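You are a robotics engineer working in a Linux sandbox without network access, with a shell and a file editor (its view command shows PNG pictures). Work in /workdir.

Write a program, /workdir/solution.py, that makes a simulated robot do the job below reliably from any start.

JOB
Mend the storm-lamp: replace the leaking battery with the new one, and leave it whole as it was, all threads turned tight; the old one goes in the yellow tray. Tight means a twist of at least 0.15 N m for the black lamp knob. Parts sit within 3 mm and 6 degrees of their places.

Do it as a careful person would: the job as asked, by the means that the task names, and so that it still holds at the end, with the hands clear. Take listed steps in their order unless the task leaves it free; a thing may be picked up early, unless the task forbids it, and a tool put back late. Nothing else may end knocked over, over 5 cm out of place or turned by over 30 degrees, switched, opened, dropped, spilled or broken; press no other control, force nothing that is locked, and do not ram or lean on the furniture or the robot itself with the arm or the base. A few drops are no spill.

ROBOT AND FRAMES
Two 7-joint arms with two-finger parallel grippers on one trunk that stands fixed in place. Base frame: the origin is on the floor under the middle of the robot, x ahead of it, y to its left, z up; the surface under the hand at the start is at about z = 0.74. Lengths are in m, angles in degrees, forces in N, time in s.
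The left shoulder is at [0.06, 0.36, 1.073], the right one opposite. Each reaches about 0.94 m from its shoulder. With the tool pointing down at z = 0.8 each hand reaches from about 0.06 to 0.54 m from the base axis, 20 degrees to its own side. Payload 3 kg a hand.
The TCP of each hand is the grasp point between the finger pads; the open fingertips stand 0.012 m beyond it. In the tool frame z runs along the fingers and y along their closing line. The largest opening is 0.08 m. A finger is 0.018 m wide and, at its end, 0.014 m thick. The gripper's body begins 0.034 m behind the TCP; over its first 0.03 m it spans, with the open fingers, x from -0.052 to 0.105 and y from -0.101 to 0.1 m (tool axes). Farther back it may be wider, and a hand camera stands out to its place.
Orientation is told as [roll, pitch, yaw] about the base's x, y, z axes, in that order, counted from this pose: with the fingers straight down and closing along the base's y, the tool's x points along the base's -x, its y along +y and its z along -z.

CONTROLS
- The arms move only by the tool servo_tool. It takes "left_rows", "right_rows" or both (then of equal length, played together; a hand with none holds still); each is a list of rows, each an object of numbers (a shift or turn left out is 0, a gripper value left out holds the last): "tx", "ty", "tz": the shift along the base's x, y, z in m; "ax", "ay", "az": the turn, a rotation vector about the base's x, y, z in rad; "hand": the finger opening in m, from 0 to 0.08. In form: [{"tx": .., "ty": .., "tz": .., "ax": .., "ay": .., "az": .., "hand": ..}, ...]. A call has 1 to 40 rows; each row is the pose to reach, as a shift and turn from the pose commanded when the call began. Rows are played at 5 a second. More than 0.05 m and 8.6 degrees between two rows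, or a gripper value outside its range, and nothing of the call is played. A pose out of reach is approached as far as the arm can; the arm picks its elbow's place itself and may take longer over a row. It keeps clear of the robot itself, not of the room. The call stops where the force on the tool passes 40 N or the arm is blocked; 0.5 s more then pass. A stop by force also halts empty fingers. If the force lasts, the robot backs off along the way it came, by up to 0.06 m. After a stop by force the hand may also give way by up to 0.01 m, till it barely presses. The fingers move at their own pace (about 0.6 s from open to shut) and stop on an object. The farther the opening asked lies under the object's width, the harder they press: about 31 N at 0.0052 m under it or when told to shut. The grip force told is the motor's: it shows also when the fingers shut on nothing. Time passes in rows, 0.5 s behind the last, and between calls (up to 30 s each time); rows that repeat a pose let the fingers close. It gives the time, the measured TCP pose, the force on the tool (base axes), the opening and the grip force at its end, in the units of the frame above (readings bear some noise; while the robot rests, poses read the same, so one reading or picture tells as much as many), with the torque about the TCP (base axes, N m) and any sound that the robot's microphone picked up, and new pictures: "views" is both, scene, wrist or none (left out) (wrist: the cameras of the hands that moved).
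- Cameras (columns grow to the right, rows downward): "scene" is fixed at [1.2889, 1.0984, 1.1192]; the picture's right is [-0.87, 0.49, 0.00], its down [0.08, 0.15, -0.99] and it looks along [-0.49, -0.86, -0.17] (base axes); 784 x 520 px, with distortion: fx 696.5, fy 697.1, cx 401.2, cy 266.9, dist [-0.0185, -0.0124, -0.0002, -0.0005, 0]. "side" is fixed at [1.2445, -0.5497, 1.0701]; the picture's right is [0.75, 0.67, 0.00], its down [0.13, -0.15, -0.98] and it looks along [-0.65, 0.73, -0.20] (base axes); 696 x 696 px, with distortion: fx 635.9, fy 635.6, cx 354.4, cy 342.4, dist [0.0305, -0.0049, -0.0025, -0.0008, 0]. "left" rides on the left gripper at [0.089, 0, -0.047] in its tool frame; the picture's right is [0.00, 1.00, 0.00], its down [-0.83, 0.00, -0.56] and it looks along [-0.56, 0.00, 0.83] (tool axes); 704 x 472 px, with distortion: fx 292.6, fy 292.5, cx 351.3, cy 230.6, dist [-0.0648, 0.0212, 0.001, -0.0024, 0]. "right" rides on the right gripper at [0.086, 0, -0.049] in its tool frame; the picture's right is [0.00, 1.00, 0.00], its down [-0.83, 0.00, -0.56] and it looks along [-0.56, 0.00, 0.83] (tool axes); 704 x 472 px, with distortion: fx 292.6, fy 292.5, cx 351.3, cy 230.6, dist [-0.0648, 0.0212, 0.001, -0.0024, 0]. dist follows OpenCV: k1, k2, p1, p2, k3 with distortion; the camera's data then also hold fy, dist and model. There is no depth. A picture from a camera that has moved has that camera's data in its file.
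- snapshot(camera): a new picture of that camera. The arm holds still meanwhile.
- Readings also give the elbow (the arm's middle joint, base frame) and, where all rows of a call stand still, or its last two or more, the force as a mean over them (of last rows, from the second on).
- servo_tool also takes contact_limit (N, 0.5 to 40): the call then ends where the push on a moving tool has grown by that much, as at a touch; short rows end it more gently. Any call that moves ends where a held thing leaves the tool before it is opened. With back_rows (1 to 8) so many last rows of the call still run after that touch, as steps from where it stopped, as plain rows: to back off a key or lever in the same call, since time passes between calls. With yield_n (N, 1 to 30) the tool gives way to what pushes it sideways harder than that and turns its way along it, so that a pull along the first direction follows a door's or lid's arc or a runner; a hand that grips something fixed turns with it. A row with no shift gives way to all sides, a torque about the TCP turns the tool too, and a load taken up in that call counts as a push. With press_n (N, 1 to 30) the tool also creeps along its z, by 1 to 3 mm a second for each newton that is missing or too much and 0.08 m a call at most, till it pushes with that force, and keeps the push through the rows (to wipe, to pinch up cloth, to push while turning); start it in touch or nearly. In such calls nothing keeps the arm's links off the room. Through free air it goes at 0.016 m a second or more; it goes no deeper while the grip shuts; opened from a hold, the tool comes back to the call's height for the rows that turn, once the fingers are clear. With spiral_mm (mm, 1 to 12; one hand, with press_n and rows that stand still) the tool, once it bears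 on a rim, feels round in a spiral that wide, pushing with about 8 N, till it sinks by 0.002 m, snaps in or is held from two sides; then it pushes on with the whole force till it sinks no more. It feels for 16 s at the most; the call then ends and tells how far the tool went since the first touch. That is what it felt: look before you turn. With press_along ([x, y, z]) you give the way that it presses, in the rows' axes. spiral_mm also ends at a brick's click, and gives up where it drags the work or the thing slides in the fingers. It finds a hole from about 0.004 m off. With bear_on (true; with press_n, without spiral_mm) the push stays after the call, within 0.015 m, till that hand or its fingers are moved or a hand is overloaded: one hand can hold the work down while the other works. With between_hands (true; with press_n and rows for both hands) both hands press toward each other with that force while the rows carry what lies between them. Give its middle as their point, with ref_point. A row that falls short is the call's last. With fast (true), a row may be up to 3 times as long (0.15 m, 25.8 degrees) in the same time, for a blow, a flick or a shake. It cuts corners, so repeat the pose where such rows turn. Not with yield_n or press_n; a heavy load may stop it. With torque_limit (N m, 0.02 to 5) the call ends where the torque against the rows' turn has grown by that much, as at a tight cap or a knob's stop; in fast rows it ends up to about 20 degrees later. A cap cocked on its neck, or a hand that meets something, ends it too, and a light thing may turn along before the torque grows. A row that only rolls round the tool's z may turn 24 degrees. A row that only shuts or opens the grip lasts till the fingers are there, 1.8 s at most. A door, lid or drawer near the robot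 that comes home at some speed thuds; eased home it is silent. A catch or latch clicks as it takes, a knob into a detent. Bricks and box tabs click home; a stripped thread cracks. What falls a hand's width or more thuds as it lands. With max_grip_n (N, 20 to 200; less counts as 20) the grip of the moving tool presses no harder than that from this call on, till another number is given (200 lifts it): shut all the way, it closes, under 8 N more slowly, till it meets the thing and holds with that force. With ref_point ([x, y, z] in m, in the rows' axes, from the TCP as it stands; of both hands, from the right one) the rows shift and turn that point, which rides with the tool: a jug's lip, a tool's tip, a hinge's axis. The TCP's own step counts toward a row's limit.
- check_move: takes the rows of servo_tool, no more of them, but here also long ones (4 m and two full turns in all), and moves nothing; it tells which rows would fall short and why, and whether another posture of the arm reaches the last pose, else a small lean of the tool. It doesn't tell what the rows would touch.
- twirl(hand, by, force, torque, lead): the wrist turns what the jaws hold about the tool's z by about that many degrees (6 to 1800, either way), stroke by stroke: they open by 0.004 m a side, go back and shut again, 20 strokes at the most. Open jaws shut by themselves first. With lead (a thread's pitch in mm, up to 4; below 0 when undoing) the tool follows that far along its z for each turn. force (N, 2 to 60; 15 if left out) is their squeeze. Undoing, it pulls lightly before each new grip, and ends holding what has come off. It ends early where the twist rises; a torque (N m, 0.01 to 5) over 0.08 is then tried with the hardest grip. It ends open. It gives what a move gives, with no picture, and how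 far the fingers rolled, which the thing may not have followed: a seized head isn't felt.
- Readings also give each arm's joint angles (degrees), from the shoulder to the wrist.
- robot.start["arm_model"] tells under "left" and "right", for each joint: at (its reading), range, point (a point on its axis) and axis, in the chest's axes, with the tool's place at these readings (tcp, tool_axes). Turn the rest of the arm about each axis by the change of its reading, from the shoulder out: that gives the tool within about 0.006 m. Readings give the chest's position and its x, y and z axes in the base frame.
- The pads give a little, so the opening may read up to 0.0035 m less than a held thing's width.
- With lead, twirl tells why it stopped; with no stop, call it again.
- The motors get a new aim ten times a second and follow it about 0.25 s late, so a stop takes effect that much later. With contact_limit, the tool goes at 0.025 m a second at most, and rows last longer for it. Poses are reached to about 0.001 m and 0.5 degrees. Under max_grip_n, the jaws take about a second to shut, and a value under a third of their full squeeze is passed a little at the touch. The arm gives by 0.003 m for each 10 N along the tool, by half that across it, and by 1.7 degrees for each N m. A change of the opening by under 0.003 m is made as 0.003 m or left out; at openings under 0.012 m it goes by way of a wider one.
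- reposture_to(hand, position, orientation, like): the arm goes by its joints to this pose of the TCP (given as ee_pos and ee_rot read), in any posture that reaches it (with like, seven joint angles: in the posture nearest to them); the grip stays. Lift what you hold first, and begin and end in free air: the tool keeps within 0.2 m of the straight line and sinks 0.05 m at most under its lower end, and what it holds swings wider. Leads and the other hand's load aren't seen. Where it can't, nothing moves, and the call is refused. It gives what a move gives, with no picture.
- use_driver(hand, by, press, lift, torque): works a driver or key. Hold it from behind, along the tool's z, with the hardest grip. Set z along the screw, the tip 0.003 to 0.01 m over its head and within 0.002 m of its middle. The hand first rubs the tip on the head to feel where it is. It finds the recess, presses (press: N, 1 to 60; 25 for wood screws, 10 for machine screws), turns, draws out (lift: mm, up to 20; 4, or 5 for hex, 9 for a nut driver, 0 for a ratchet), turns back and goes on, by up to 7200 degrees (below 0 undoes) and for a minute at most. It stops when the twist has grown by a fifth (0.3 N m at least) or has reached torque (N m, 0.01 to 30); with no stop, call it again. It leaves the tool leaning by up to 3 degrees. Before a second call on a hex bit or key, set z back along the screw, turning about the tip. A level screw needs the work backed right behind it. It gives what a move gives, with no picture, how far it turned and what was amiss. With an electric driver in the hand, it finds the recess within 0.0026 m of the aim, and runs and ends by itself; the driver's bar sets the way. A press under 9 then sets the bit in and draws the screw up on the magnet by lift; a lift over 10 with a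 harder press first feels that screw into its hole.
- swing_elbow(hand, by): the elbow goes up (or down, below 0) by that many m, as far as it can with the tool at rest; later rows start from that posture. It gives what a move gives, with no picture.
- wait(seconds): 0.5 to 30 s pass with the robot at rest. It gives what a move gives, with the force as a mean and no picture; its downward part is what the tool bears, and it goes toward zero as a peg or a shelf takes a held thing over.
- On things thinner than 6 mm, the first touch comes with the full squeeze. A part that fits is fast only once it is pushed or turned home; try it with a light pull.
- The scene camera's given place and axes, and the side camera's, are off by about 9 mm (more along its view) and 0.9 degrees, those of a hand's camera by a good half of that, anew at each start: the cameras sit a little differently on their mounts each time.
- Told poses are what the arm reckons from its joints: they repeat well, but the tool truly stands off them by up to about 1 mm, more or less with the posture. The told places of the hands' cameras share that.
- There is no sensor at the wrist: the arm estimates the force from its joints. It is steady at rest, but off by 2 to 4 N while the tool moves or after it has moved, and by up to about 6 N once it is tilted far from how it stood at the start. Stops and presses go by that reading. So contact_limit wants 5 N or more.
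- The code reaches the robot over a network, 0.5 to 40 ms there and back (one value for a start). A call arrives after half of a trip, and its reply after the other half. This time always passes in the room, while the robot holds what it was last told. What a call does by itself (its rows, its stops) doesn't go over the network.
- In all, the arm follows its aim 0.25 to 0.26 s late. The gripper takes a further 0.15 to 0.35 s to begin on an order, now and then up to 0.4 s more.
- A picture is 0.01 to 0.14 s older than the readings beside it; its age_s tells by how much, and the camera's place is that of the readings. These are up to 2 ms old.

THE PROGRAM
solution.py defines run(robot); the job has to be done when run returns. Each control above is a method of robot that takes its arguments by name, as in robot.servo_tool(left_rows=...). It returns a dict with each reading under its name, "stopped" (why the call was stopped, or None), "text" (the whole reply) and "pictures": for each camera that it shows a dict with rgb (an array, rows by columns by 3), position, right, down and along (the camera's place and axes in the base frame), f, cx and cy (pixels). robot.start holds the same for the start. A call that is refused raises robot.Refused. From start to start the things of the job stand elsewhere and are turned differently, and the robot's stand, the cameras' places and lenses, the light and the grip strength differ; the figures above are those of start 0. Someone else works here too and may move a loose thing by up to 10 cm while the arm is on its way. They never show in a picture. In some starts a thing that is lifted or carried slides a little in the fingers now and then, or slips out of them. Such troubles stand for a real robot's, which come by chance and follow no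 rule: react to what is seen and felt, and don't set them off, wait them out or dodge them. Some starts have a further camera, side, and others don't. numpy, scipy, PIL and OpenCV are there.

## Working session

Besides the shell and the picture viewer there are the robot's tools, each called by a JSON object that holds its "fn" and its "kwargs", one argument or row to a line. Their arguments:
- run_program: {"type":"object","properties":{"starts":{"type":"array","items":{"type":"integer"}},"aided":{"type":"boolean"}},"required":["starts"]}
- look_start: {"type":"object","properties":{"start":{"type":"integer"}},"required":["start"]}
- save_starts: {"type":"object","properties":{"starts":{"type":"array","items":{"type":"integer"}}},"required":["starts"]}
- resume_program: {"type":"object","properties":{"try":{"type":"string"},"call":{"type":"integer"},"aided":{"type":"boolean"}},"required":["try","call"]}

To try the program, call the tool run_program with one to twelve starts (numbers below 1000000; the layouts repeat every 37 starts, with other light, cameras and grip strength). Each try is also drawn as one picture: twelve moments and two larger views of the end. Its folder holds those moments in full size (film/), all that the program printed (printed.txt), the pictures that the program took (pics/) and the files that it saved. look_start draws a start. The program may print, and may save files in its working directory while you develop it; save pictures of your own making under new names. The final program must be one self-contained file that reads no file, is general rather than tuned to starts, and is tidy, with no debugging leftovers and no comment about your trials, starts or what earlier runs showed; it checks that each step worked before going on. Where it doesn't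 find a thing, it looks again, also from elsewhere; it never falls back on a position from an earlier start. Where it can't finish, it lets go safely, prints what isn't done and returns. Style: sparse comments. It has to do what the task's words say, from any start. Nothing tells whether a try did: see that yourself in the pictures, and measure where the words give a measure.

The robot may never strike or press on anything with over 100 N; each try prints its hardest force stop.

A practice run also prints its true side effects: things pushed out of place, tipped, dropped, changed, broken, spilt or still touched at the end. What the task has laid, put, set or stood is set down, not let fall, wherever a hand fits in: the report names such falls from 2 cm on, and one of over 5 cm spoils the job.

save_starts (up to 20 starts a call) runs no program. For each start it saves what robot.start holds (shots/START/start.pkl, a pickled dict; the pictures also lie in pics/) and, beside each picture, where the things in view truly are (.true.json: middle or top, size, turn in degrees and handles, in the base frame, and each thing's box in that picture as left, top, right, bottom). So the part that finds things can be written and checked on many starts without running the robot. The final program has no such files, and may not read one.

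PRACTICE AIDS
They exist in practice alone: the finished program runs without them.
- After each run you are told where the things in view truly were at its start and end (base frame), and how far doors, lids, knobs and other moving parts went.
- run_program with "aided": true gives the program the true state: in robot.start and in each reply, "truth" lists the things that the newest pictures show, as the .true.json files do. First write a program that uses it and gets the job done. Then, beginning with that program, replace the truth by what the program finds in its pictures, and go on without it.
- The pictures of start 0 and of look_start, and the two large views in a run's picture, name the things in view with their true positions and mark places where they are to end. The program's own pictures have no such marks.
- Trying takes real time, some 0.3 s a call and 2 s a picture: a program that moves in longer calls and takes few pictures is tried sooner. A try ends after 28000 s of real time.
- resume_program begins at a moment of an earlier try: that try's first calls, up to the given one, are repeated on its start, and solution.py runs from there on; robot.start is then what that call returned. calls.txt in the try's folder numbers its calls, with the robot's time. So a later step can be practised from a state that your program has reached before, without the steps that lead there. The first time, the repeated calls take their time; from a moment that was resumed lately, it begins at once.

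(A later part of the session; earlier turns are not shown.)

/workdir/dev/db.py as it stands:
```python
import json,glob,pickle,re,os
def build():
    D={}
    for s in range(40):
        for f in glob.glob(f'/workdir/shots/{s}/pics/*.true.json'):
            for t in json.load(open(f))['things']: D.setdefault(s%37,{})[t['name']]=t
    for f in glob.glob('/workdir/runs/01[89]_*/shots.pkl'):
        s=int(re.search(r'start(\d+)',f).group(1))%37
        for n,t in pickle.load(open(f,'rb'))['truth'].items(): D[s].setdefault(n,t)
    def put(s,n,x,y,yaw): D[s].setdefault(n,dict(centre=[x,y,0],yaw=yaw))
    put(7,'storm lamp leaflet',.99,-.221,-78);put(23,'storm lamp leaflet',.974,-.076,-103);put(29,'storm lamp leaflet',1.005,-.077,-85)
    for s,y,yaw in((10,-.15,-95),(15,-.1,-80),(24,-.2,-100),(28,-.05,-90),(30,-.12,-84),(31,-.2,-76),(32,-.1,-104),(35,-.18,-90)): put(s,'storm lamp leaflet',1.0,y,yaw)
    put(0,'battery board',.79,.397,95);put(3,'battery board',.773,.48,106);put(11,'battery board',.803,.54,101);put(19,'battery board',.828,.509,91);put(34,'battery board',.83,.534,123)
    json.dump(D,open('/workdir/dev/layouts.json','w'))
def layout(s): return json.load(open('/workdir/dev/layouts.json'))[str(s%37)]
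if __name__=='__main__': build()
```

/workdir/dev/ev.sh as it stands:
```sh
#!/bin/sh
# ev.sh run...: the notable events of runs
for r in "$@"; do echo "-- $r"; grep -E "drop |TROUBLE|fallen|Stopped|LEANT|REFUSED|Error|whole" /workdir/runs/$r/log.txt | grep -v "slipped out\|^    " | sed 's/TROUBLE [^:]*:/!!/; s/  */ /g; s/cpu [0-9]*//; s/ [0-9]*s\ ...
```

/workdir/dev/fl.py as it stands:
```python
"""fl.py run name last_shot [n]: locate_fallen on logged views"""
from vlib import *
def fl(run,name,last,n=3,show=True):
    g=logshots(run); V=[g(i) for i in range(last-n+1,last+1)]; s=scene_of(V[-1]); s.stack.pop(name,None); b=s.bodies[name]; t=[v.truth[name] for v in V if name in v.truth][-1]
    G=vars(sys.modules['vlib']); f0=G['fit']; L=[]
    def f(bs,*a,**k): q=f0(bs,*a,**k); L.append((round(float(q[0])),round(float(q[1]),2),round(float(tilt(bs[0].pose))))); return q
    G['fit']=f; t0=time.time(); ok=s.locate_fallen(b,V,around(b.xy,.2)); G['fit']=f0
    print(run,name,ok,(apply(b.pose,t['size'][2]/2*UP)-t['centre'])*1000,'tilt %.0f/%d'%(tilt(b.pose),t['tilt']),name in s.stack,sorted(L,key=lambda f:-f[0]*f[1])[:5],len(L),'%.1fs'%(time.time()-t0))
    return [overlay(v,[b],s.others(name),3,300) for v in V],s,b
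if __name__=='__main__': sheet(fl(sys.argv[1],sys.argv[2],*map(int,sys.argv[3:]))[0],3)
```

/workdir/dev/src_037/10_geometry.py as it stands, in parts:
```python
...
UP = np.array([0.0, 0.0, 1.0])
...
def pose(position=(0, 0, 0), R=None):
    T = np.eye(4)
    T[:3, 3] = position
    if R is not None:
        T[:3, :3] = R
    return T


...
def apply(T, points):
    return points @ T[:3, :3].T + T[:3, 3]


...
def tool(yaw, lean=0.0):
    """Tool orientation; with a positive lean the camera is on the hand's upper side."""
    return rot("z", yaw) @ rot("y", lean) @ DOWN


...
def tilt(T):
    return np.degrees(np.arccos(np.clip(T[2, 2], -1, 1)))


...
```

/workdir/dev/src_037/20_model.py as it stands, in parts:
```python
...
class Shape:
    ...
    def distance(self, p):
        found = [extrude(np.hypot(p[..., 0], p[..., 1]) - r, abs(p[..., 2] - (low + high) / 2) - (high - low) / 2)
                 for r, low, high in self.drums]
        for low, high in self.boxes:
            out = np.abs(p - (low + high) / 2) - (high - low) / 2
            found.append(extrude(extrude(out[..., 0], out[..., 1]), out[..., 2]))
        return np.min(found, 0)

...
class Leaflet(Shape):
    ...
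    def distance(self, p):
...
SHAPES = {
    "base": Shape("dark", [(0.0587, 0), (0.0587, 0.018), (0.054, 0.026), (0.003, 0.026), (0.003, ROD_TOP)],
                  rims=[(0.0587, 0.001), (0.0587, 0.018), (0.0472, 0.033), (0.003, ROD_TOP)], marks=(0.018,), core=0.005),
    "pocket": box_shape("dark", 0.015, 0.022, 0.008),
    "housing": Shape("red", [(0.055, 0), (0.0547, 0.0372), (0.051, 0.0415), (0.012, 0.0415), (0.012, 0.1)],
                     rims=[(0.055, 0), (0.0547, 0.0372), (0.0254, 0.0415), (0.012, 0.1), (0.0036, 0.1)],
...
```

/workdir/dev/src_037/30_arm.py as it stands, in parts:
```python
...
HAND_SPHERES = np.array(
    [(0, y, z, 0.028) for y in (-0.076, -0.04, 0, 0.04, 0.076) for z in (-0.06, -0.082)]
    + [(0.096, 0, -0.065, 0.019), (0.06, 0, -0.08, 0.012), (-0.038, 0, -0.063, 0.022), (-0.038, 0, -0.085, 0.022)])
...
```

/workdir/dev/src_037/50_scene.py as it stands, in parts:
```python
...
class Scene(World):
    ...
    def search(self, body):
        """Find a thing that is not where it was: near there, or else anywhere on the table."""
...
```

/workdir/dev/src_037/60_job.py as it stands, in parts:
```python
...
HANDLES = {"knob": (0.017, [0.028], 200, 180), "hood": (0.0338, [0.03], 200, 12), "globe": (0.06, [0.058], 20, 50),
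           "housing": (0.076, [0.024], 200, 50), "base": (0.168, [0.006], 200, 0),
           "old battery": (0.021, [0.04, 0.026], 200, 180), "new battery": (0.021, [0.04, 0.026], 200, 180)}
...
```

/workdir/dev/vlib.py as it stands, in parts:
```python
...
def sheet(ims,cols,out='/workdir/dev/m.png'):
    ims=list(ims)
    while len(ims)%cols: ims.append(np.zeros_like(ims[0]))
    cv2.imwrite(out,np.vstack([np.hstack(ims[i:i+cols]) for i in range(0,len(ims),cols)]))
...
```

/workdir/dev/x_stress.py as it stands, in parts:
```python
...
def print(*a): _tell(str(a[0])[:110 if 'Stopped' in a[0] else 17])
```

```bash
cd /workdir && awk '/drop new battery/{f=1} f{print; n++} n>26{exit}' runs/037_start38/log.txt | cut -c1-230; grep -B6 "drop new battery" runs/037_start38/log.txt | cut -c1-200
```

```text
[404 658s] drop new battery z 0.019
[407 663s] #83 hold [ -0.5  -0.3 -20.7] [-0.2 -0.9  0. ] new battery [ 1.4  0.7 -1.8] yaw 0 tilt 0.9/0 [(37, 0.49), (26, 0.34), (29, 0.4), (62, 0.95), (52, 0.79)]
[410 668s] #84 hold [0.  0.2 4.1] [-0.1 -8.6 -0. ] new battery [-1.3  1.4  1.6] yaw 0 tilt 8.6/1 [(54, 0.82), (36, 0.6), (19, 0.3), (17, 0.24), (25, 0.38)]
[413 673s] glide<feel_way<lower row 7 (left hand): CONTACT [] [0.6856, 0.3752, 0.7809] [0.5, 24.6, -44.6] F [0.1, -1.4, -0.5] Tz -0.02 o 0.0396 
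[414 674s] glide<feel_way<lower row 3 (left hand): CONTACT [] [0.6851, 0.3747, 0.7809] [0.5, 24.6, -45.1] F [0.8, -1.5, -0.2] Tz 0.15 o 0.0396 
[417 678s] #85 hold [-0.3  0.1  1.1] [-0.1 -0.4 -0. ] new battery [-1.1  1.2  3.5] yaw -0 tilt 0.3/10 [(54, 0.81), (54, 0.82), (29, 0.53), (25, 0.45), (19, 0.29)]
[420 684s] glide<feel_way<lower row 7 (left hand): CONTACT [] [0.6857, 0.3745, 0.7811] [0.4, 24.8, -44.8] F [-0.7, -0.8, -0.7] Tz 0.12 o 0.0396 
[421 685s] glide<feel_way<lower row 4 (left hand): CONTACT [] [0.6857, 0.3742, 0.7811] [0.4, 24.8, -44.9] F [-0.8, -1.5, -0.5] Tz 0.03 o 0.0396 
[424 689s] #86 hold [-0.1  0.3 -0.1] [-0.1 -0.  -0. ] new battery [-1.  2.  3.] yaw -0 tilt 0.0/10 [(54, 0.81), (54, 0.82), (30, 0.55), (26, 0.47), (19, 0.29)]
[427 694s] glide<feel_way<lower row 7 (left hand): CONTACT [] [0.6859, 0.3743, 0.781] [0.5, 25.0, -44.9] F [-0.6, -0.8, 0.3] Tz 0.1 o 0.0396 
[428 695s] glide<feel_way<lower row 4 (left hand): CONTACT [] [0.6847, 0.374, 0.7808] [0.5, 25.0, -44.9] F [-0.2, -0.1, -0.1] Tz -0.04 o 0.0396 
[429 696s] glide<feel_way<lower row 3 (left hand): CONTACT [] [0.6858, 0.3747, 0.7808] [0.4, 25.0, -44.5] F [-0.7, -0.2, -0.3] Tz -0.05 o 0.0396 
[430 699s] TROUBLE putting the new battery in : the new battery does not go into its place <  [0.69, 0.37, 0.84]
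[434 705s] #87 hold [-1.4 -0.5  0.1] [-0.   0.1  0. ] new battery [-0.2 -2.5  3.1] yaw 0 tilt 0.1/10 [(54, 0.8), (54, 0.8), (32, 0.56), (29, 0.52), (27, 0.45)]
[437 711s] glide<feel_way<lower row 7 (left hand): CONTACT [] [0.7408, 0.0082, 0.7809] [0.5, 24.7, 90.2] F [-0.6, -1.2, -0.5] Tz 0.15 o 0.0396 
[438 712s] glide<feel_way<lower row 4 (left hand): CONTACT [] [0.7407, 0.0086, 0.7809] [0.5, 24.7, 90.2] F [-0.2, -1.3, -0.3] Tz 0.12 o 0.0396 
[441 716s] #88 hold [ 0.3 -0.  -0.1] [-0.1 -0.  -0. ] new battery [-0.7 -2.8  3.6] yaw 0 tilt 0.3/10 [(55, 0.8), (54, 0.8), (33, 0.57), (29, 0.53), (24, 0.37)]
[444 721s] glide<feel_way<lower row 7 (left hand): CONTACT [] [0.7413, 0.0081, 0.7806] [0.6, 24.7, 90.2] F [-0.2, -1.7, -1.6] Tz 0.22 o 0.0396 
[445 722s] glide<feel_way<lower row 3 (left hand): CONTACT [] [0.7403, 0.0085, 0.7809] [0.5, 25.2, 90.2] F [-0.2, -1.8, -0.7] Tz 0.2 o 0.0396 
[446 724s] glide<feel_way<lower row 4 (left hand): CONTACT [] [0.7408, 0.0085, 0.781] [0.9, 24.9, 90.4] F [0.3, -1.0, -1.2] Tz 0.11 o 0.0396 
[449 728s] #89 hold [-0.  -0.2  0.1] [-0.1 -0.  -0. ] new battery [ 0.5 -2.8  3. ] yaw -0 tilt 0.2/10 [(54, 0.8), (55, 0.8), (32, 0.57), (28, 0.5), (22, 0.36)]
[452 733s] glide<feel_way<lower row 7 (left hand): CONTACT [] [0.7404, 0.0084, 0.7808] [0.8, 24.9, 90.3] F [-0.4, -1.6, -0.9] Tz 0.22 o 0.0396 
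[453 734s] glide<feel_way<lower row 4 (left hand): CONTACT [] [0.7405, 0.0086, 0.7808] [0.7, 24.9, 90.3] F [-0.1, -1.0, 0.5] Tz 0.28 o 0.0396 
[454 737s] TROUBLE putting the new battery in : the new battery does not go into its place <  [0.74, 0.01, 0.84]
[456 739s] #90 hold [0.4 0.  0.3] [-0.1 -0.  -0. ] new battery [-1.2 -1.3  2.7] yaw -0 tilt 0.2/10 [(55, 0.8), (54, 0.8), (32, 0.56), (28, 0.49), (20, 0.31)]
[459 744s] glide<feel_way<lower row 7 (left hand): CONTACT [] [0.7067, 0.0257, 0.7808] [0.9, 25.0, 45.4] F [-1.3, -2.1, -0.1] Tz 0.09 o 0.0396 
[460 746s] glide<feel_way<lower row 4 (left hand): CONTACT [] [0.7055, 0.0262, 0.7807] [0.6, 24.9, 45.3] F [-1.4, -1.3, 0.6] Tz 0.14 o 0.0396 
[388 633s] #80 track<put  moved 1.5 old battery [ 2.3 -0.9  0. ] yaw 0 tilt 0.0/0 (44, 0.95)
[388 633s] == putting the new battery in
[392 642s] plan left new battery lean 14/14 sweep 0 0.08 (0.31, 'tilt 0') cpu 0
[397 649s] #81 track<seize  moved 0.8 new battery [ 0.5 -0.3 -0. ] yaw 0 tilt 0.0/0 (48, 0.79)
[400 653s] #82 confirm True moved 0.2 new battery [ 0.4 -0.4 -0. ] yaw 0 tilt 0.0/0 [(77, 0.82)]
[402 656s] grasp True 0.04 0.04
[404 658s] drop new battery z 0.019
```

```bash
cd /workdir && cat runs/03[3-7]*/log.txt | grep " hold " | sed 's/  */ /g' | awk '{print}' | cut -c1-170 | python3 -c "
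import sys,re,numpy as np
rows={}
for l in sys.stdin:
    m=re.search(r'hold \[([^\]]*)\] \[([^\]]*)\] ([a-z ]+) \[([^\]]*)\] yaw (-?\d+) tilt ([\d.]+)/(\d+)',l)
    if not m: continue
    d=[float(x) for x in m[1].split()]; r=[float(x) for x in m[2].split()]; e=[float(x) for x in m[4].split()]
    rows.setdefault(m[3].strip(),[]).append(d+r+e+[float(m[6]),float(m[7])])
np.set_printoptions(precision=1,suppress=True,linewidth=200)
for n,a in rows.items():
    a=np.array(a); print(n,len(a)); print('  |d| p50',np.median(abs(a),0)); print('  p90',np.percentile(abs(a),90,axis=0)); print('  max',abs(a).max(0))
"
```

```text
knob 91
  |d| p50 [0.3 0.3 0.3 0.1 0.1 0.  1.1 1.  1.5 0.3 1. ]
  p90 [1.7 1.2 1.7 0.5 0.5 0.  1.9 2.4 2.1 1.3 2. ]
  max [  2.7   2.3  13.4   3.1   2.6   0.    2.5   3.    2.4 177.2 180. ]
hood 61
  |d| p50 [0.2 0.3 0.3 0.1 0.2 0.  0.5 0.4 0.4 0.3 0. ]
  p90 [0.7 0.7 1.  0.5 1.2 0.  1.  1.  0.9 1.6 1. ]
  max [1.5 1.3 7.2 1.9 2.4 0.  1.4 2.  1.5 2.6 2. ]
globe 47
  |d| p50 [0.4 0.4 0.7 0.3 0.3 0.  0.5 0.7 1.1 0.5 0. ]
  p90 [1.  1.1 2.  0.9 0.6 0.  1.  1.3 1.8 1.1 1. ]
  max [ 2.   2.4 26.3  1.8  1.   0.6  1.2  1.8  2.9 89.7 90. ]
housing 45
  |d| p50 [0.3 0.3 0.3 0.1 0.1 0.  0.5 0.5 0.6 0.2 0. ]
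  p90 [0.8 0.7 1.2 0.3 0.4 0.  1.  1.2 1.3 0.4 1. ]
  max [1.1 1.1 1.6 0.5 0.6 0.  1.4 1.6 1.7 0.6 1. ]
old battery 81
  |d| p50 [0.5 0.3 0.2 0.1 0.2 0.  1.  0.7 0.9 0.4 0. ]
  p90 [ 1.6  1.6  1.4  0.7  1.1  0.   2.5  1.3 17.8  2.3  1. ]
  max [16.5  2.8 20.4  2.   8.2  0.4  9.3  2.4 21.1 90.4 90. ]
new battery 63
  |d| p50 [0.4 0.2 0.3 0.1 0.2 0.  1.  0.7 1.1 0.4 1. ]
  p90 [ 1.8  0.9  1.3  0.3  0.8  0.   2.5  2.8  3.   1.1 10. ]
  max [ 3.2  2.6 20.7  1.1  8.6  0.   3.2  3.   3.6 86.2 90. ]
```

```bash
cd /workdir; grep -l "left the tool" runs/0[23]*/log.txt | grep -v 037_ | while read f; do echo $f; grep -m3 "left the tool" $f | cut -c1-170; done
```

```text
runs/034_start39/log.txt
[183 318s] glide<feel_way<withdraw row 8 (left hand): the held thing left the tool [] [0.8329, 0.1645, 0.8878] [0.3, 38.0, 120.0] F [-2.9, 0.1, -1.9] Tz 0.6 o 0.0058 
runs/034_start56/log.txt
[258 446s] reposture<travel<lower<put stopped (left hand): the held thing left the tool ['stopped (left hand): the held thing left the tool; the commanded pose is now the
runs/036_start56/log.txt
[315 510s] glide<feel_way<withdraw row 11 (left hand): the held thing left the tool [] [0.4758, -0.0826, 0.8205] [0.3, -34.8, 30.6] F [-0.3, 0.2, -1.0] Tz -0.11 o 0.0 
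runs/036_start62/log.txt
[217 370s] glide<feel_way<withdraw row 18 (left hand): the held thing left the tool [] [0.8271, 0.2284, 0.8865] [0.4, -35.1, -44.6] F [-0.1, -0.2, 0.1] Tz -0.28 o 0.0 
```

```bash
cd /workdir && dev/ev.sh 037_start44 037_start47 037_start43
```

```text
-- 037_start44
[125] drop knob z 0.060
[137] #25 fallen True 3 knob [-0.4 0.6 0.5] tilt 180.0/180 False [(98, 0.84)] 
[167] #32 fallen True 3 knob [-0.9 1.5 -1.9] tilt 67.9/68 False [(92, 0.8)] 
[194] #39 fallen True 3 knob [-0.8 0.5 0.5] tilt 0.0/0 False [(76, 0.99)] 
[211] drop hood z 0.060
[221] #45 fallen True 3 hood [-0.6 -0. 0.5] tilt 0.0/0 False [(232, 0.9)] 
[264] drop globe z 0.197
[275] #58 fallen True 3 globe [-0.3 -0.1 -1.5] tilt 0.6/0 True [(174, 0.63)] 
[334] drop old battery z 0.087
[351] #75 fallen True 3 old battery [ 1.4 2.4 -2.5] tilt 9.5/0 False [(85, 0.65)] 
[357] !! the left arm can't move the old battery where it has to go < [0.35, 0.56, 1.22]
[366] #77 fallen True 2 old battery [ 0.9 -0.8 5. ] tilt 90.0/0 False [(74, 0.86)] 
[370] !! the right arm can't move the old battery where it has to go < [0.35, -0.56, 1.22]
[383] #80 fallen True 3 old battery [-0.6 0.4 0. ] tilt 0.0/0 True [(80, 0.93)] 
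[447] drop old battery z 0.064
[458] #97 fallen True 3 old battery [-0.4 1.6 -0. ] tilt 90.0/90 False [(95, 0.89)] 
[486] #104 fallen True 3 old battery [-0.4 -0.7 3.2] tilt 6.4/0 False [(88, 0.78)] 
[538] drop new battery z 0.052
[548] #119 fallen True 3 new battery [-1. 0.6 -0. ] tilt 0.0/0 False [(98, 0.9)] 
[578] drop new battery z 0.060
[589] #130 fallen True 3 new battery [-0.4 -0.1 -0.8] tilt 90.5/90 False [(125, 0.95)] 
[596] !! the left arm can't move the new battery where it has to go < [0.35, 0.56, 1.22]
[601] #131 fallen True 1 new battery [ 0.2 0.7 -0.1] tilt 85.4/90 False [(45, 1.0)] 
[641] #140 fallen True 3 new battery [-1.9 -0.2 -0.8] tilt 4.0/0 False [(103, 0.96)] 
[714] drop housing z 0.207
[723] #156 fallen False 3 housing [104.8 155.8 12. ] tilt 0.0/125 False [(82, 0.3)] 
[742] #162 fallen True 6 housing [-0.8 -0.2 0.2] tilt 124.0/125 False [(190, 0.76)] 
[754] #165 fallen True 3 housing [-0.2 0.5 0.2] tilt 124.0/125 False [(346, 0.8)] 
[757] !! the left arm can't move the housing where it has to go < [0.35, 0.56, 1.22]
[763] #166 fallen True 1 housing [ 0.9 -0.8 0.2] tilt 124.0/125 False [(146, 0.97)] 
[763] !! the left arm can't move the housing where it has to go < [0.5, -0.32, 0.94]
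[767] #167 fallen True 1 housing [ 0.3 -0.7 0.2] tilt 124.0/125 False [(146, 0.97)] 
[767] !! the left arm can't move the housing where it has to go < [0.51, -0.32, 0.94]
[771] #168 fallen True 1 housing [ 0.3 -0.6 0.2] tilt 124.0/125 False [(146, 0.97)] 
[771] !! the left arm can't move the housing where it has to go < [0.51, -0.32, 0.94]
[775] #169 fallen True 1 housing [-0.2 -0.1 0.2] tilt 124.0/125 False [(147, 0.98)] 
[775] !! the left arm can't move the housing where it has to go < [0.5, -0.32, 0.94]
[782] Stopped because the left arm can't move the housing where it has to go. Not done: putting the housing back, pu
-- 037_start47
[124] drop knob z 0.196
[140] #24 fallen True 3 knob [-0.2 -0. 0.5] tilt 0.0/0 True [(115, 0.51)] 
[176] drop hood z 0.172
[189] #35 fallen True 3 hood [-0.2 0.3 0.5] tilt 0.0/0 True [(303, 0.83)] 
[311] drop old battery z 0.020
[337] drop new battery z 0.055
[347] #70 fallen True 3 new battery [-0.1 0.4 0. ] tilt 90.0/90 False [(110, 0.87)] 
[351] !! the right arm can't move the new battery where it has to go < [0.82, -0.34, 0.82]
[360] #74 fallen True 3 new battery [-0.7 -0.2 -1.8] tilt 92.4/90 False [(112, 0.84)] 
[363] !! the left arm can't move the new battery where it has to go < [0.35, 0.56, 1.22]
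[384] #80 fallen True 6 new battery [-1.1 0.6 0. ] tilt 90.0/90 False [(84, 0.91)] 
[392] #83 fallen True 3 new battery [-1. 1. -2.1] tilt 87.2/90 False [(112, 0.84)] 
[395] !! the left arm can't move the new battery where it has to go < [0.35, 0.56, 1.22]
[416] #89 fallen True 6 new battery [-1.1 0.6 -0. ] tilt 90.0/90 False [(83, 0.89)] 
[424] #92 fallen True 3 new battery [-1. 1. -2.3] tilt 88.6/90 False [(114, 0.86)] 
[427] !! the left arm can't move the new battery where it has to go < [0.35, 0.56, 1.22]
[448] #98 fallen True 6 new battery [-1.2 0.9 0. ] tilt 90.0/90 False [(83, 0.89)] 
[456] #101 fallen True 3 new battery [-1.1 0.8 -2.6] tilt 89.0/90 False [(113, 0.85)] 
[459] !! the left arm can't move the new battery where it has to go < [0.35, 0.56, 1.22]
[461] Stopped because the left arm can't move the new battery where it has to go. Not done: putting the new battery 
-- 037_start43
[221] drop old battery z 0.059
[236] #47 fallen True 3 old battery [-3.7 0.8 -4. ] tilt 90.0/0 False [(78, 0.66)] 
[252] REFUSED reposture_to reposture<travel<lower<x_lower it found no way there; nothing moved
[253] REFUSED reposture_to reposture<travel<lower<x_lower it found no way there; nothing moved
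[254] REFUSED reposture_to reposture<travel<lower<x_lower it found no way there; nothing moved
[255] REFUSED reposture_to reposture<travel<lower<x_lower it found no way there; nothing moved
[257] REFUSED reposture_to reposture<travel<lower<x_lower it found no way there; nothing moved
[275] #54 fallen True 3 old battery [ 0.8 0.4 -0. ] tilt 90.0/90 False [(101, 0.76)] 
[292] REFUSED reposture_to reposture<travel<lower<x_lower it found no way there; nothing moved
[308] #62 fallen True 3 old battery [0.9 0.2 0. ] tilt 0.0/0 False [(91, 0.78)] 
[374] drop new battery z 0.059
[383] #76 fallen True 2 new battery [ 1.5 -1.7 0.9] tilt 4.0/0 False [(65, 0.88)] 
[450] drop housing z 0.035
[461] #96 fallen True 3 housing [ 0.1 -0.3 -0. ] tilt 0.0/0 False [(322, 0.84)] 
[517] drop globe z 0.207
[530] #112 fallen True 3 globe [ 0.4 -0.8 0. ] tilt 90.0/90 False [(342, 0.67)] 
[559] #119 fallen True 3 globe [ 0.4 -0.1 -3.3] tilt 0.5/0 False [(303, 0.72)] 
[592] drop hood z 0.038
[605] #129 fallen True 3 hood [0.7 0.9 0.5] tilt 0.0/0 False [(203, 0.82)] 
[655] drop knob z 0.050
[666] #144 fallen True 3 knob [ 0.1 -1.5 2.6] tilt 13.5/0 False [(62, 0.75)] 
[856] The lamp is whole
```

```bash
cd /workdir/dev && cat > e.py <<'E'
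from fl import *
ims=[]
for run,name,last in (('037_start44','old battery',75),('037_start43','old battery',47),('037_start43','knob',144),('037_start44','old battery',104)):
    o,s,b=fl(run,name,last); ims+=o
sheet(ims,6)
E
python e.py
```

```text
037_start44 old battery True [ 1.39  2.37 -2.49] tilt 10/0 False [(85, 0.65, 100), (66, 0.77, 10), (67, 0.74, 3), (64, 0.74, 3), (62, 0.75, 4)] 63 3.1s
037_start43 old battery True [-3.68  0.8  -4.  ] tilt 90/0 False [(78, 0.66, 87), (68, 0.74, 2), (71, 0.7, 89), (76, 0.64, 104), (70, 0.69, 90)] 27 1.7s
037_start43 knob True [ 0.11 -1.45  2.55] tilt 14/0 False [(62, 0.75, 14), (62, 0.75, 12), (61, 0.73, 13), (58, 0.74, 7), (60, 0.71, 19)] 105 9.6s
037_start44 old battery True [-0.39 -0.68  3.22] tilt 6/0 False [(88, 0.78, 6), (85, 0.76, 6), (86, 0.74, 9), (82, 0.76, 9), (76, 0.79, 7)] 81 4.2s
```

View /workdir/dev/m.png

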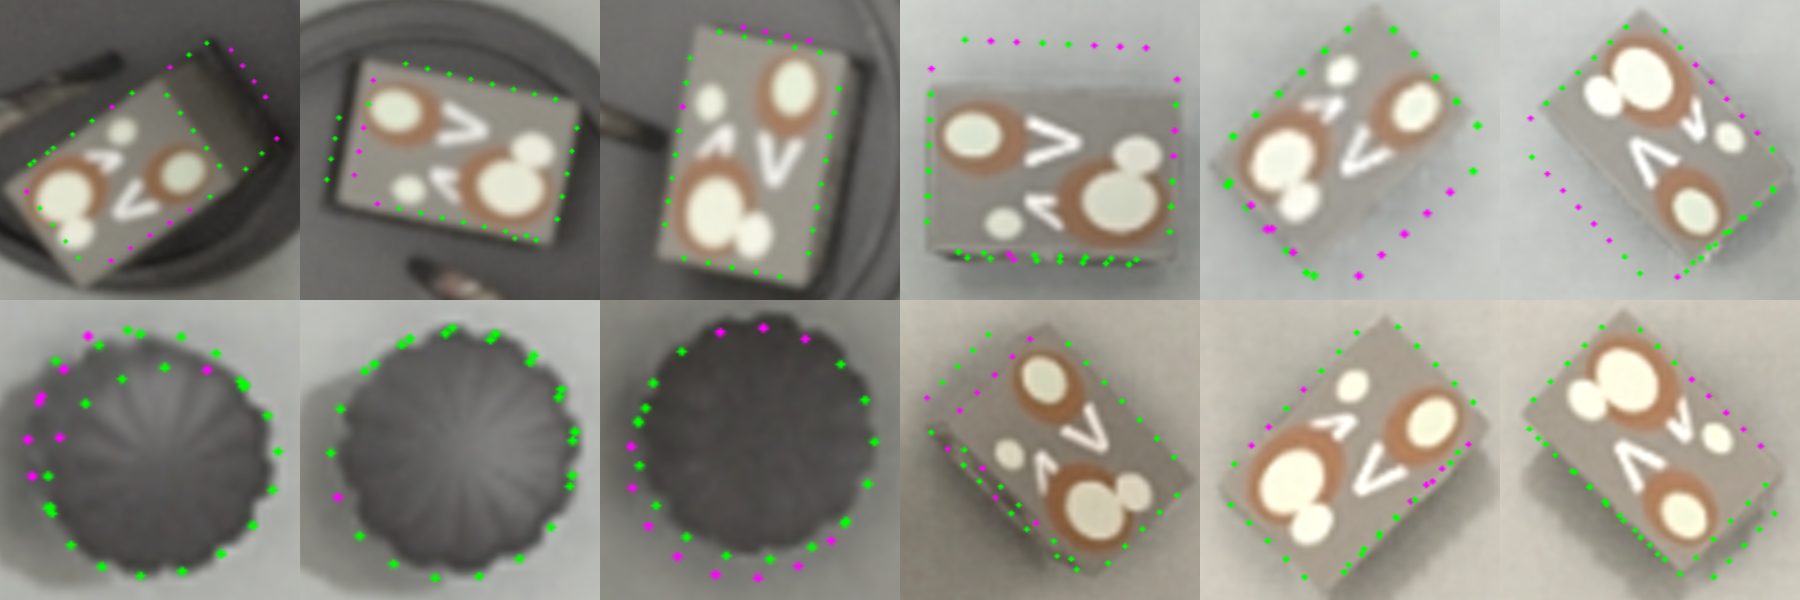

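```bash
cd /workdir/dev && cat fake.py r62.py
```

```text
"""Planning-only dry run: kinematic robot, vision replaced by truth."""
from vlib import *
import traceback
START=pickle.load(open('/workdir/shots/0/start.pkl','rb'))
class Refused(Exception): pass
class Fake:
    Refused=Refused
    def __init__(s,n):
        s.start=pickle.load(open(f'/workdir/shots/{n%37}/start.pkl','rb')); s.st=dict(s.start); s.st['stopped']=None; s.calls=0; s.job=None; s.mingap=1; s.tight=0; s.warn=[]
    def arm(s,side): return [a for a in s.job.scene.arms if a.side==side][0]
    def set(s,side,T,q):
        s.st[side+'_ee_pos']=T[:3,3].tolist(); s.st[side+'_ee_rot']=Rotation.from_matrix(T[:3,:3]@DOWN).as_euler('xyz',degrees=True).tolist(); s.st[side+'_joint angles']=q.tolist()
    def reposture_to(s,hand,position,orientation,like):
        s.calls+=1; s.set(hand,pose(position,Rotation.from_euler('xyz',orientation,degrees=True).as_matrix()@DOWN),np.array(like)); s.st['stopped']=None; return dict(s.st)
    def servo_tool(s,**k):
        s.calls+=1; side='left' if 'left_rows' in k else 'right'; a=s.arm(side); T0=a.pose; q=a.q[None]; s.st['stopped']=None
        for r in k[side+'_rows']:
            T=pose(T0[:3,3]+[r.get(x,0) for x in('tx','ty','tz')],rotmat([r.get(x,0) for x in('ax','ay','az')])@T0[:3,:3]); q,ok=a.kin.follow(q,T)
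            if not ok[0] or a.kin.slack(q[0])<0: s.warn.append(('reach',round(float(a.kin.slack(q[0]))),sys._getframe(3).f_code.co_name)); break
            s.set(side,T,q[0])
            if 'hand' in r: s.st[side+'_opening']=r['hand'] or s.width
        s.st[side+'_wrist_torque']=[0,0,.4*(k.get('press_n')==20 and 'torque_limit' not in k)]
        return dict(s.st)
class V0:
    def __init__(s,*a): s.arm=a[-1]
def dry(n,verbose=False):
    G=vars(sys.modules["vlib"]); th=layout(n); R=Fake(n); job=Job(R); R.job=job; sc=job.scene
    G['View']=V0; Arm.look=lambda a:V0(a); G['fit']=lambda *a,**k:(100,1)
    def grasp(a,w,f=200): R.width=a.held_width=w; a.set_fingers(0); return True
    Arm.grasp=grasp
    inv={v:k for k,v in NAMES.items()}
    def discover(s,name,views):
        t=th.get(inv[name]) or (dict(centre=th['scrap']['top'],yaw=th['scrap']['yaw']) if name=='tray' else None)
        if t is None: return False
        s.bodies[name]=Body(name,upright(*t['centre'][:2],t['yaw']*(name!='base'),t['centre'][2]-.017 if name=='new battery' else TABLE))
        if name=='base':
            for k in s.stack: s.bodies[k]=Body(k,pose())
            s.restack()
        return True
    Scene.discover=discover; Scene.locate=lambda *a,**k:True; Scene.check_hold=lambda *a:0; Scene.lamp_rise=lambda *a:0; Scene.confirm=lambda *a:True; Scene.read_print=lambda *a:None
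    lifts=iter([.002,.004]+[.006]*50)
    def kl(s,v):
        l=next(lifts) if 'pocket' not in s.stack else max(s.stack['knob'][2,3]-SEATS['knob'][2,3]-.003,0); s.stack['knob']=raised(SEATS['knob'],l); s.restack(); return l
    Scene.knob_lift=kl
    def fp(s,view):
        seat=turned(pose(),th['storm lamp base']['yaw'])@POCKET; s.stack.update(dict.fromkeys(('pocket','old battery'),seat)); s.bodies.update({n:Body(n,pose()) for n in('pocket','old battery')}); s.restack(); return True
    Scene.find_pocket=fp
    def mt(w,views):
        g=level_grid(w.LOW,w.HIGH,w.CELL,TABLE); A=th['storm lamp base']['centre'][1]>-0.03
        bare=(g[...,0]>.4)&(g[...,1]>(-.40 if A else -.58))&(g[...,1]<(.68 if A else .5)); bare&=np.min([b.distance(g+.003*UP) for b in w.bodies.values()],0)>.012
        t=th.get('small orange t-shirt',dict(centre=[2,2])); d=norm(g[...,:2]-t['centre'][:2]); bare&=d>.115
        w.inland=ndimage.distance_transform_edt((g[...,0]>.4)&(g[...,1]>(-.40 if A else -.58))&(g[...,1]<(.68 if A else .5)))*.01; w.room=(ndimage.distance_transform_edt(bare)-.5)*w.CELL; w.heaps=(ndimage.distance_transform_edt(~np.stack([(d/.1)**2+(z/.135)**2<1 for z in np.arange(30)*.01],-1))-1)*.01 if d.min()<.1 else None; w.floor=TABLE
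    G['map_table']=mt
    log=[]; plan0=Job.plan
    def plan(s,arm,name,grips,places=None,sweeps=(0,)):
        g,h,t=plan0(s,arm,name,grips,places,sweeps); c=lambda p:round(float(s.effort(arm,name,p,g)-p.cost),2)
        log.append(f"{name[:3]}{'*' if arm is not s.near else ''}{round(h.sweep) or ''}{'/%d'%round(lean_of(g.pose)) if name in('knob','base') and abs(lean_of(g.pose))>1 else ''}:{c(h)}"+(f">{c(t)}{'+' if t.cost>.95 else ''}" if t else '')); return g,h,t
    def init(s,text,body=None): Exception.__init__(s,text); s.body=body; log.append('!!'+text)
    Trouble.__init__=init; Scene.locate_fallen=lambda *a:True
    job.plan=plan.__get__(job); t0=time.time(); res='ok'; times=[]
    try:
        for title,step in job.steps():
            t1=time.time(); job.insist(step); times.append(round(time.time()-t1))
    except Trouble as e:
        res=f'FAIL {title}: {e}'
        if verbose: traceback.print_exc()
    print(n,res,R.calls,'calls',round(time.time()-t0),'s',times,R.warn,'\n     ',' '.join(log),flush=True); return job
if __name__=='__main__':
    for n in sys.argv[1:]: dry(int(n),len(sys.argv)==2)
from vlib import *
import fake
g=logshots('034_start62'); sh=g.d[-1]
R=fake.Fake(62); job=Job(R); sc=job.scene; sc.floor=TABLE
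job.things.update({n:Body(n,T) for n,T in sh['bodies'].items()}); sc.stack=list(sh['stack']); print(sc.stack, job.things['base'].xy, g.d[10]['bodies']['base'][:2,3], job.things['knob'].xy)
arm=job.near=job.closest('base'); print(arm.side)
b=job.things['base']
for z in (.188,.194,.2,.213,.22):
    print(z,[ (y,len(arm.kin.solve(pose(b.pose[:3,3]+z*UP,tool(y))))) for y in range(0,360,30)])
for dx in (0,-.005,-.01):
  T=shifted(b.pose,np.array([dx,0,0]))
  for z in (.188,.194,.213):
    print(dx,z,[round(float(arm.cost([pose(T[:3,3]+z*UP,tool(y))],job.skip('knob',job.seat('knob')),.05)),2) for y in range(0,360,30)])
q=arm.kin.solve(pose(b.pose[:3,3]+.188*UP,tool(0))); print(q)
```

```bash
cd /workdir/dev && cat > e.py <<'E'
from vlib import *
for name,hs in (('housing',(.076,.085)),('globe',(.06,)),('hood',(.0338,))):
  for h in hs:
    print(name,h,[(l,round(1000*float((SHAPES[name].distance(apply(pose(h*UP,tool(0,l)),HAND_SPHERES[:,:3]))-HAND_SPHERES[:,3]).min()))) for l in range(-100,101,10)])
for n in SHAPES:
    if len(SHAPES[n].rests)>1: print(n,[(round(tilt(r)),(apply(r,HANDLES[n][0]*UP)[2]*1000).round()) for r in SHAPES[n].rests])
E
python e.py
```

```text
housing 0.076 [(-100, -4), (-90, 3), (-80, 8), (-70, 16), (-60, 12), (-50, 9), (-40, 6), (-30, 5), (-20, 5), (-10, 7), (0, 8), (10, 7), (20, 5), (30, 5), (40, 6), (50, 9), (60, 12), (70, 5), (80, -6), (90, -14), (100, -22)]
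housing 0.085 [(-100, 1), (-90, -4), (-80, 7), (-70, 17), (-60, 15), (-50, 13), (-40, 13), (-30, 13), (-20, 14), (-10, 16), (0, 17), (10, 16), (20, 14), (30, 13), (40, 13), (50, 13), (60, 15), (70, 12), (80, 0), (90, -12), (100, -22)]
globe 0.06 [(-100, 2), (-90, 3), (-80, 2), (-70, 0), (-60, -1), (-50, 1), (-40, 4), (-30, 9), (-20, 13), (-10, 16), (0, 17), (10, 16), (20, 13), (30, 9), (40, 4), (50, 1), (60, -1), (70, 0), (80, 2), (90, 3), (100, 2)]
hood 0.0338 [(-100, -15), (-90, -9), (-80, -1), (-70, 8), (-60, 16), (-50, 21), (-40, 23), (-30, 25), (-20, 28), (-10, 30), (0, 31), (10, 30), (20, 28), (30, 25), (40, 22), (50, 14), (60, 7), (70, 3), (80, -1), (90, -9), (100, -15)]
housing [(0, np.float64(76.0)), (90, np.float64(55.0)), (124, np.float64(24.0))]
globe [(0, np.float64(60.0)), (90, np.float64(29.0))]
hood [(0, np.float64(34.0)), (142, np.float64(10.0)), (180, np.float64(1.0))]
knob [(0, np.float64(17.0)), (69, np.float64(14.0)), (90, np.float64(14.0)), (180, np.float64(8.0))]
old battery [(0, np.float64(21.0)), (90, np.float64(20.0)), (90, np.float64(13.0))]
new battery [(0, np.float64(21.0)), (90, np.float64(20.0)), (90, np.float64(13.0))]
```

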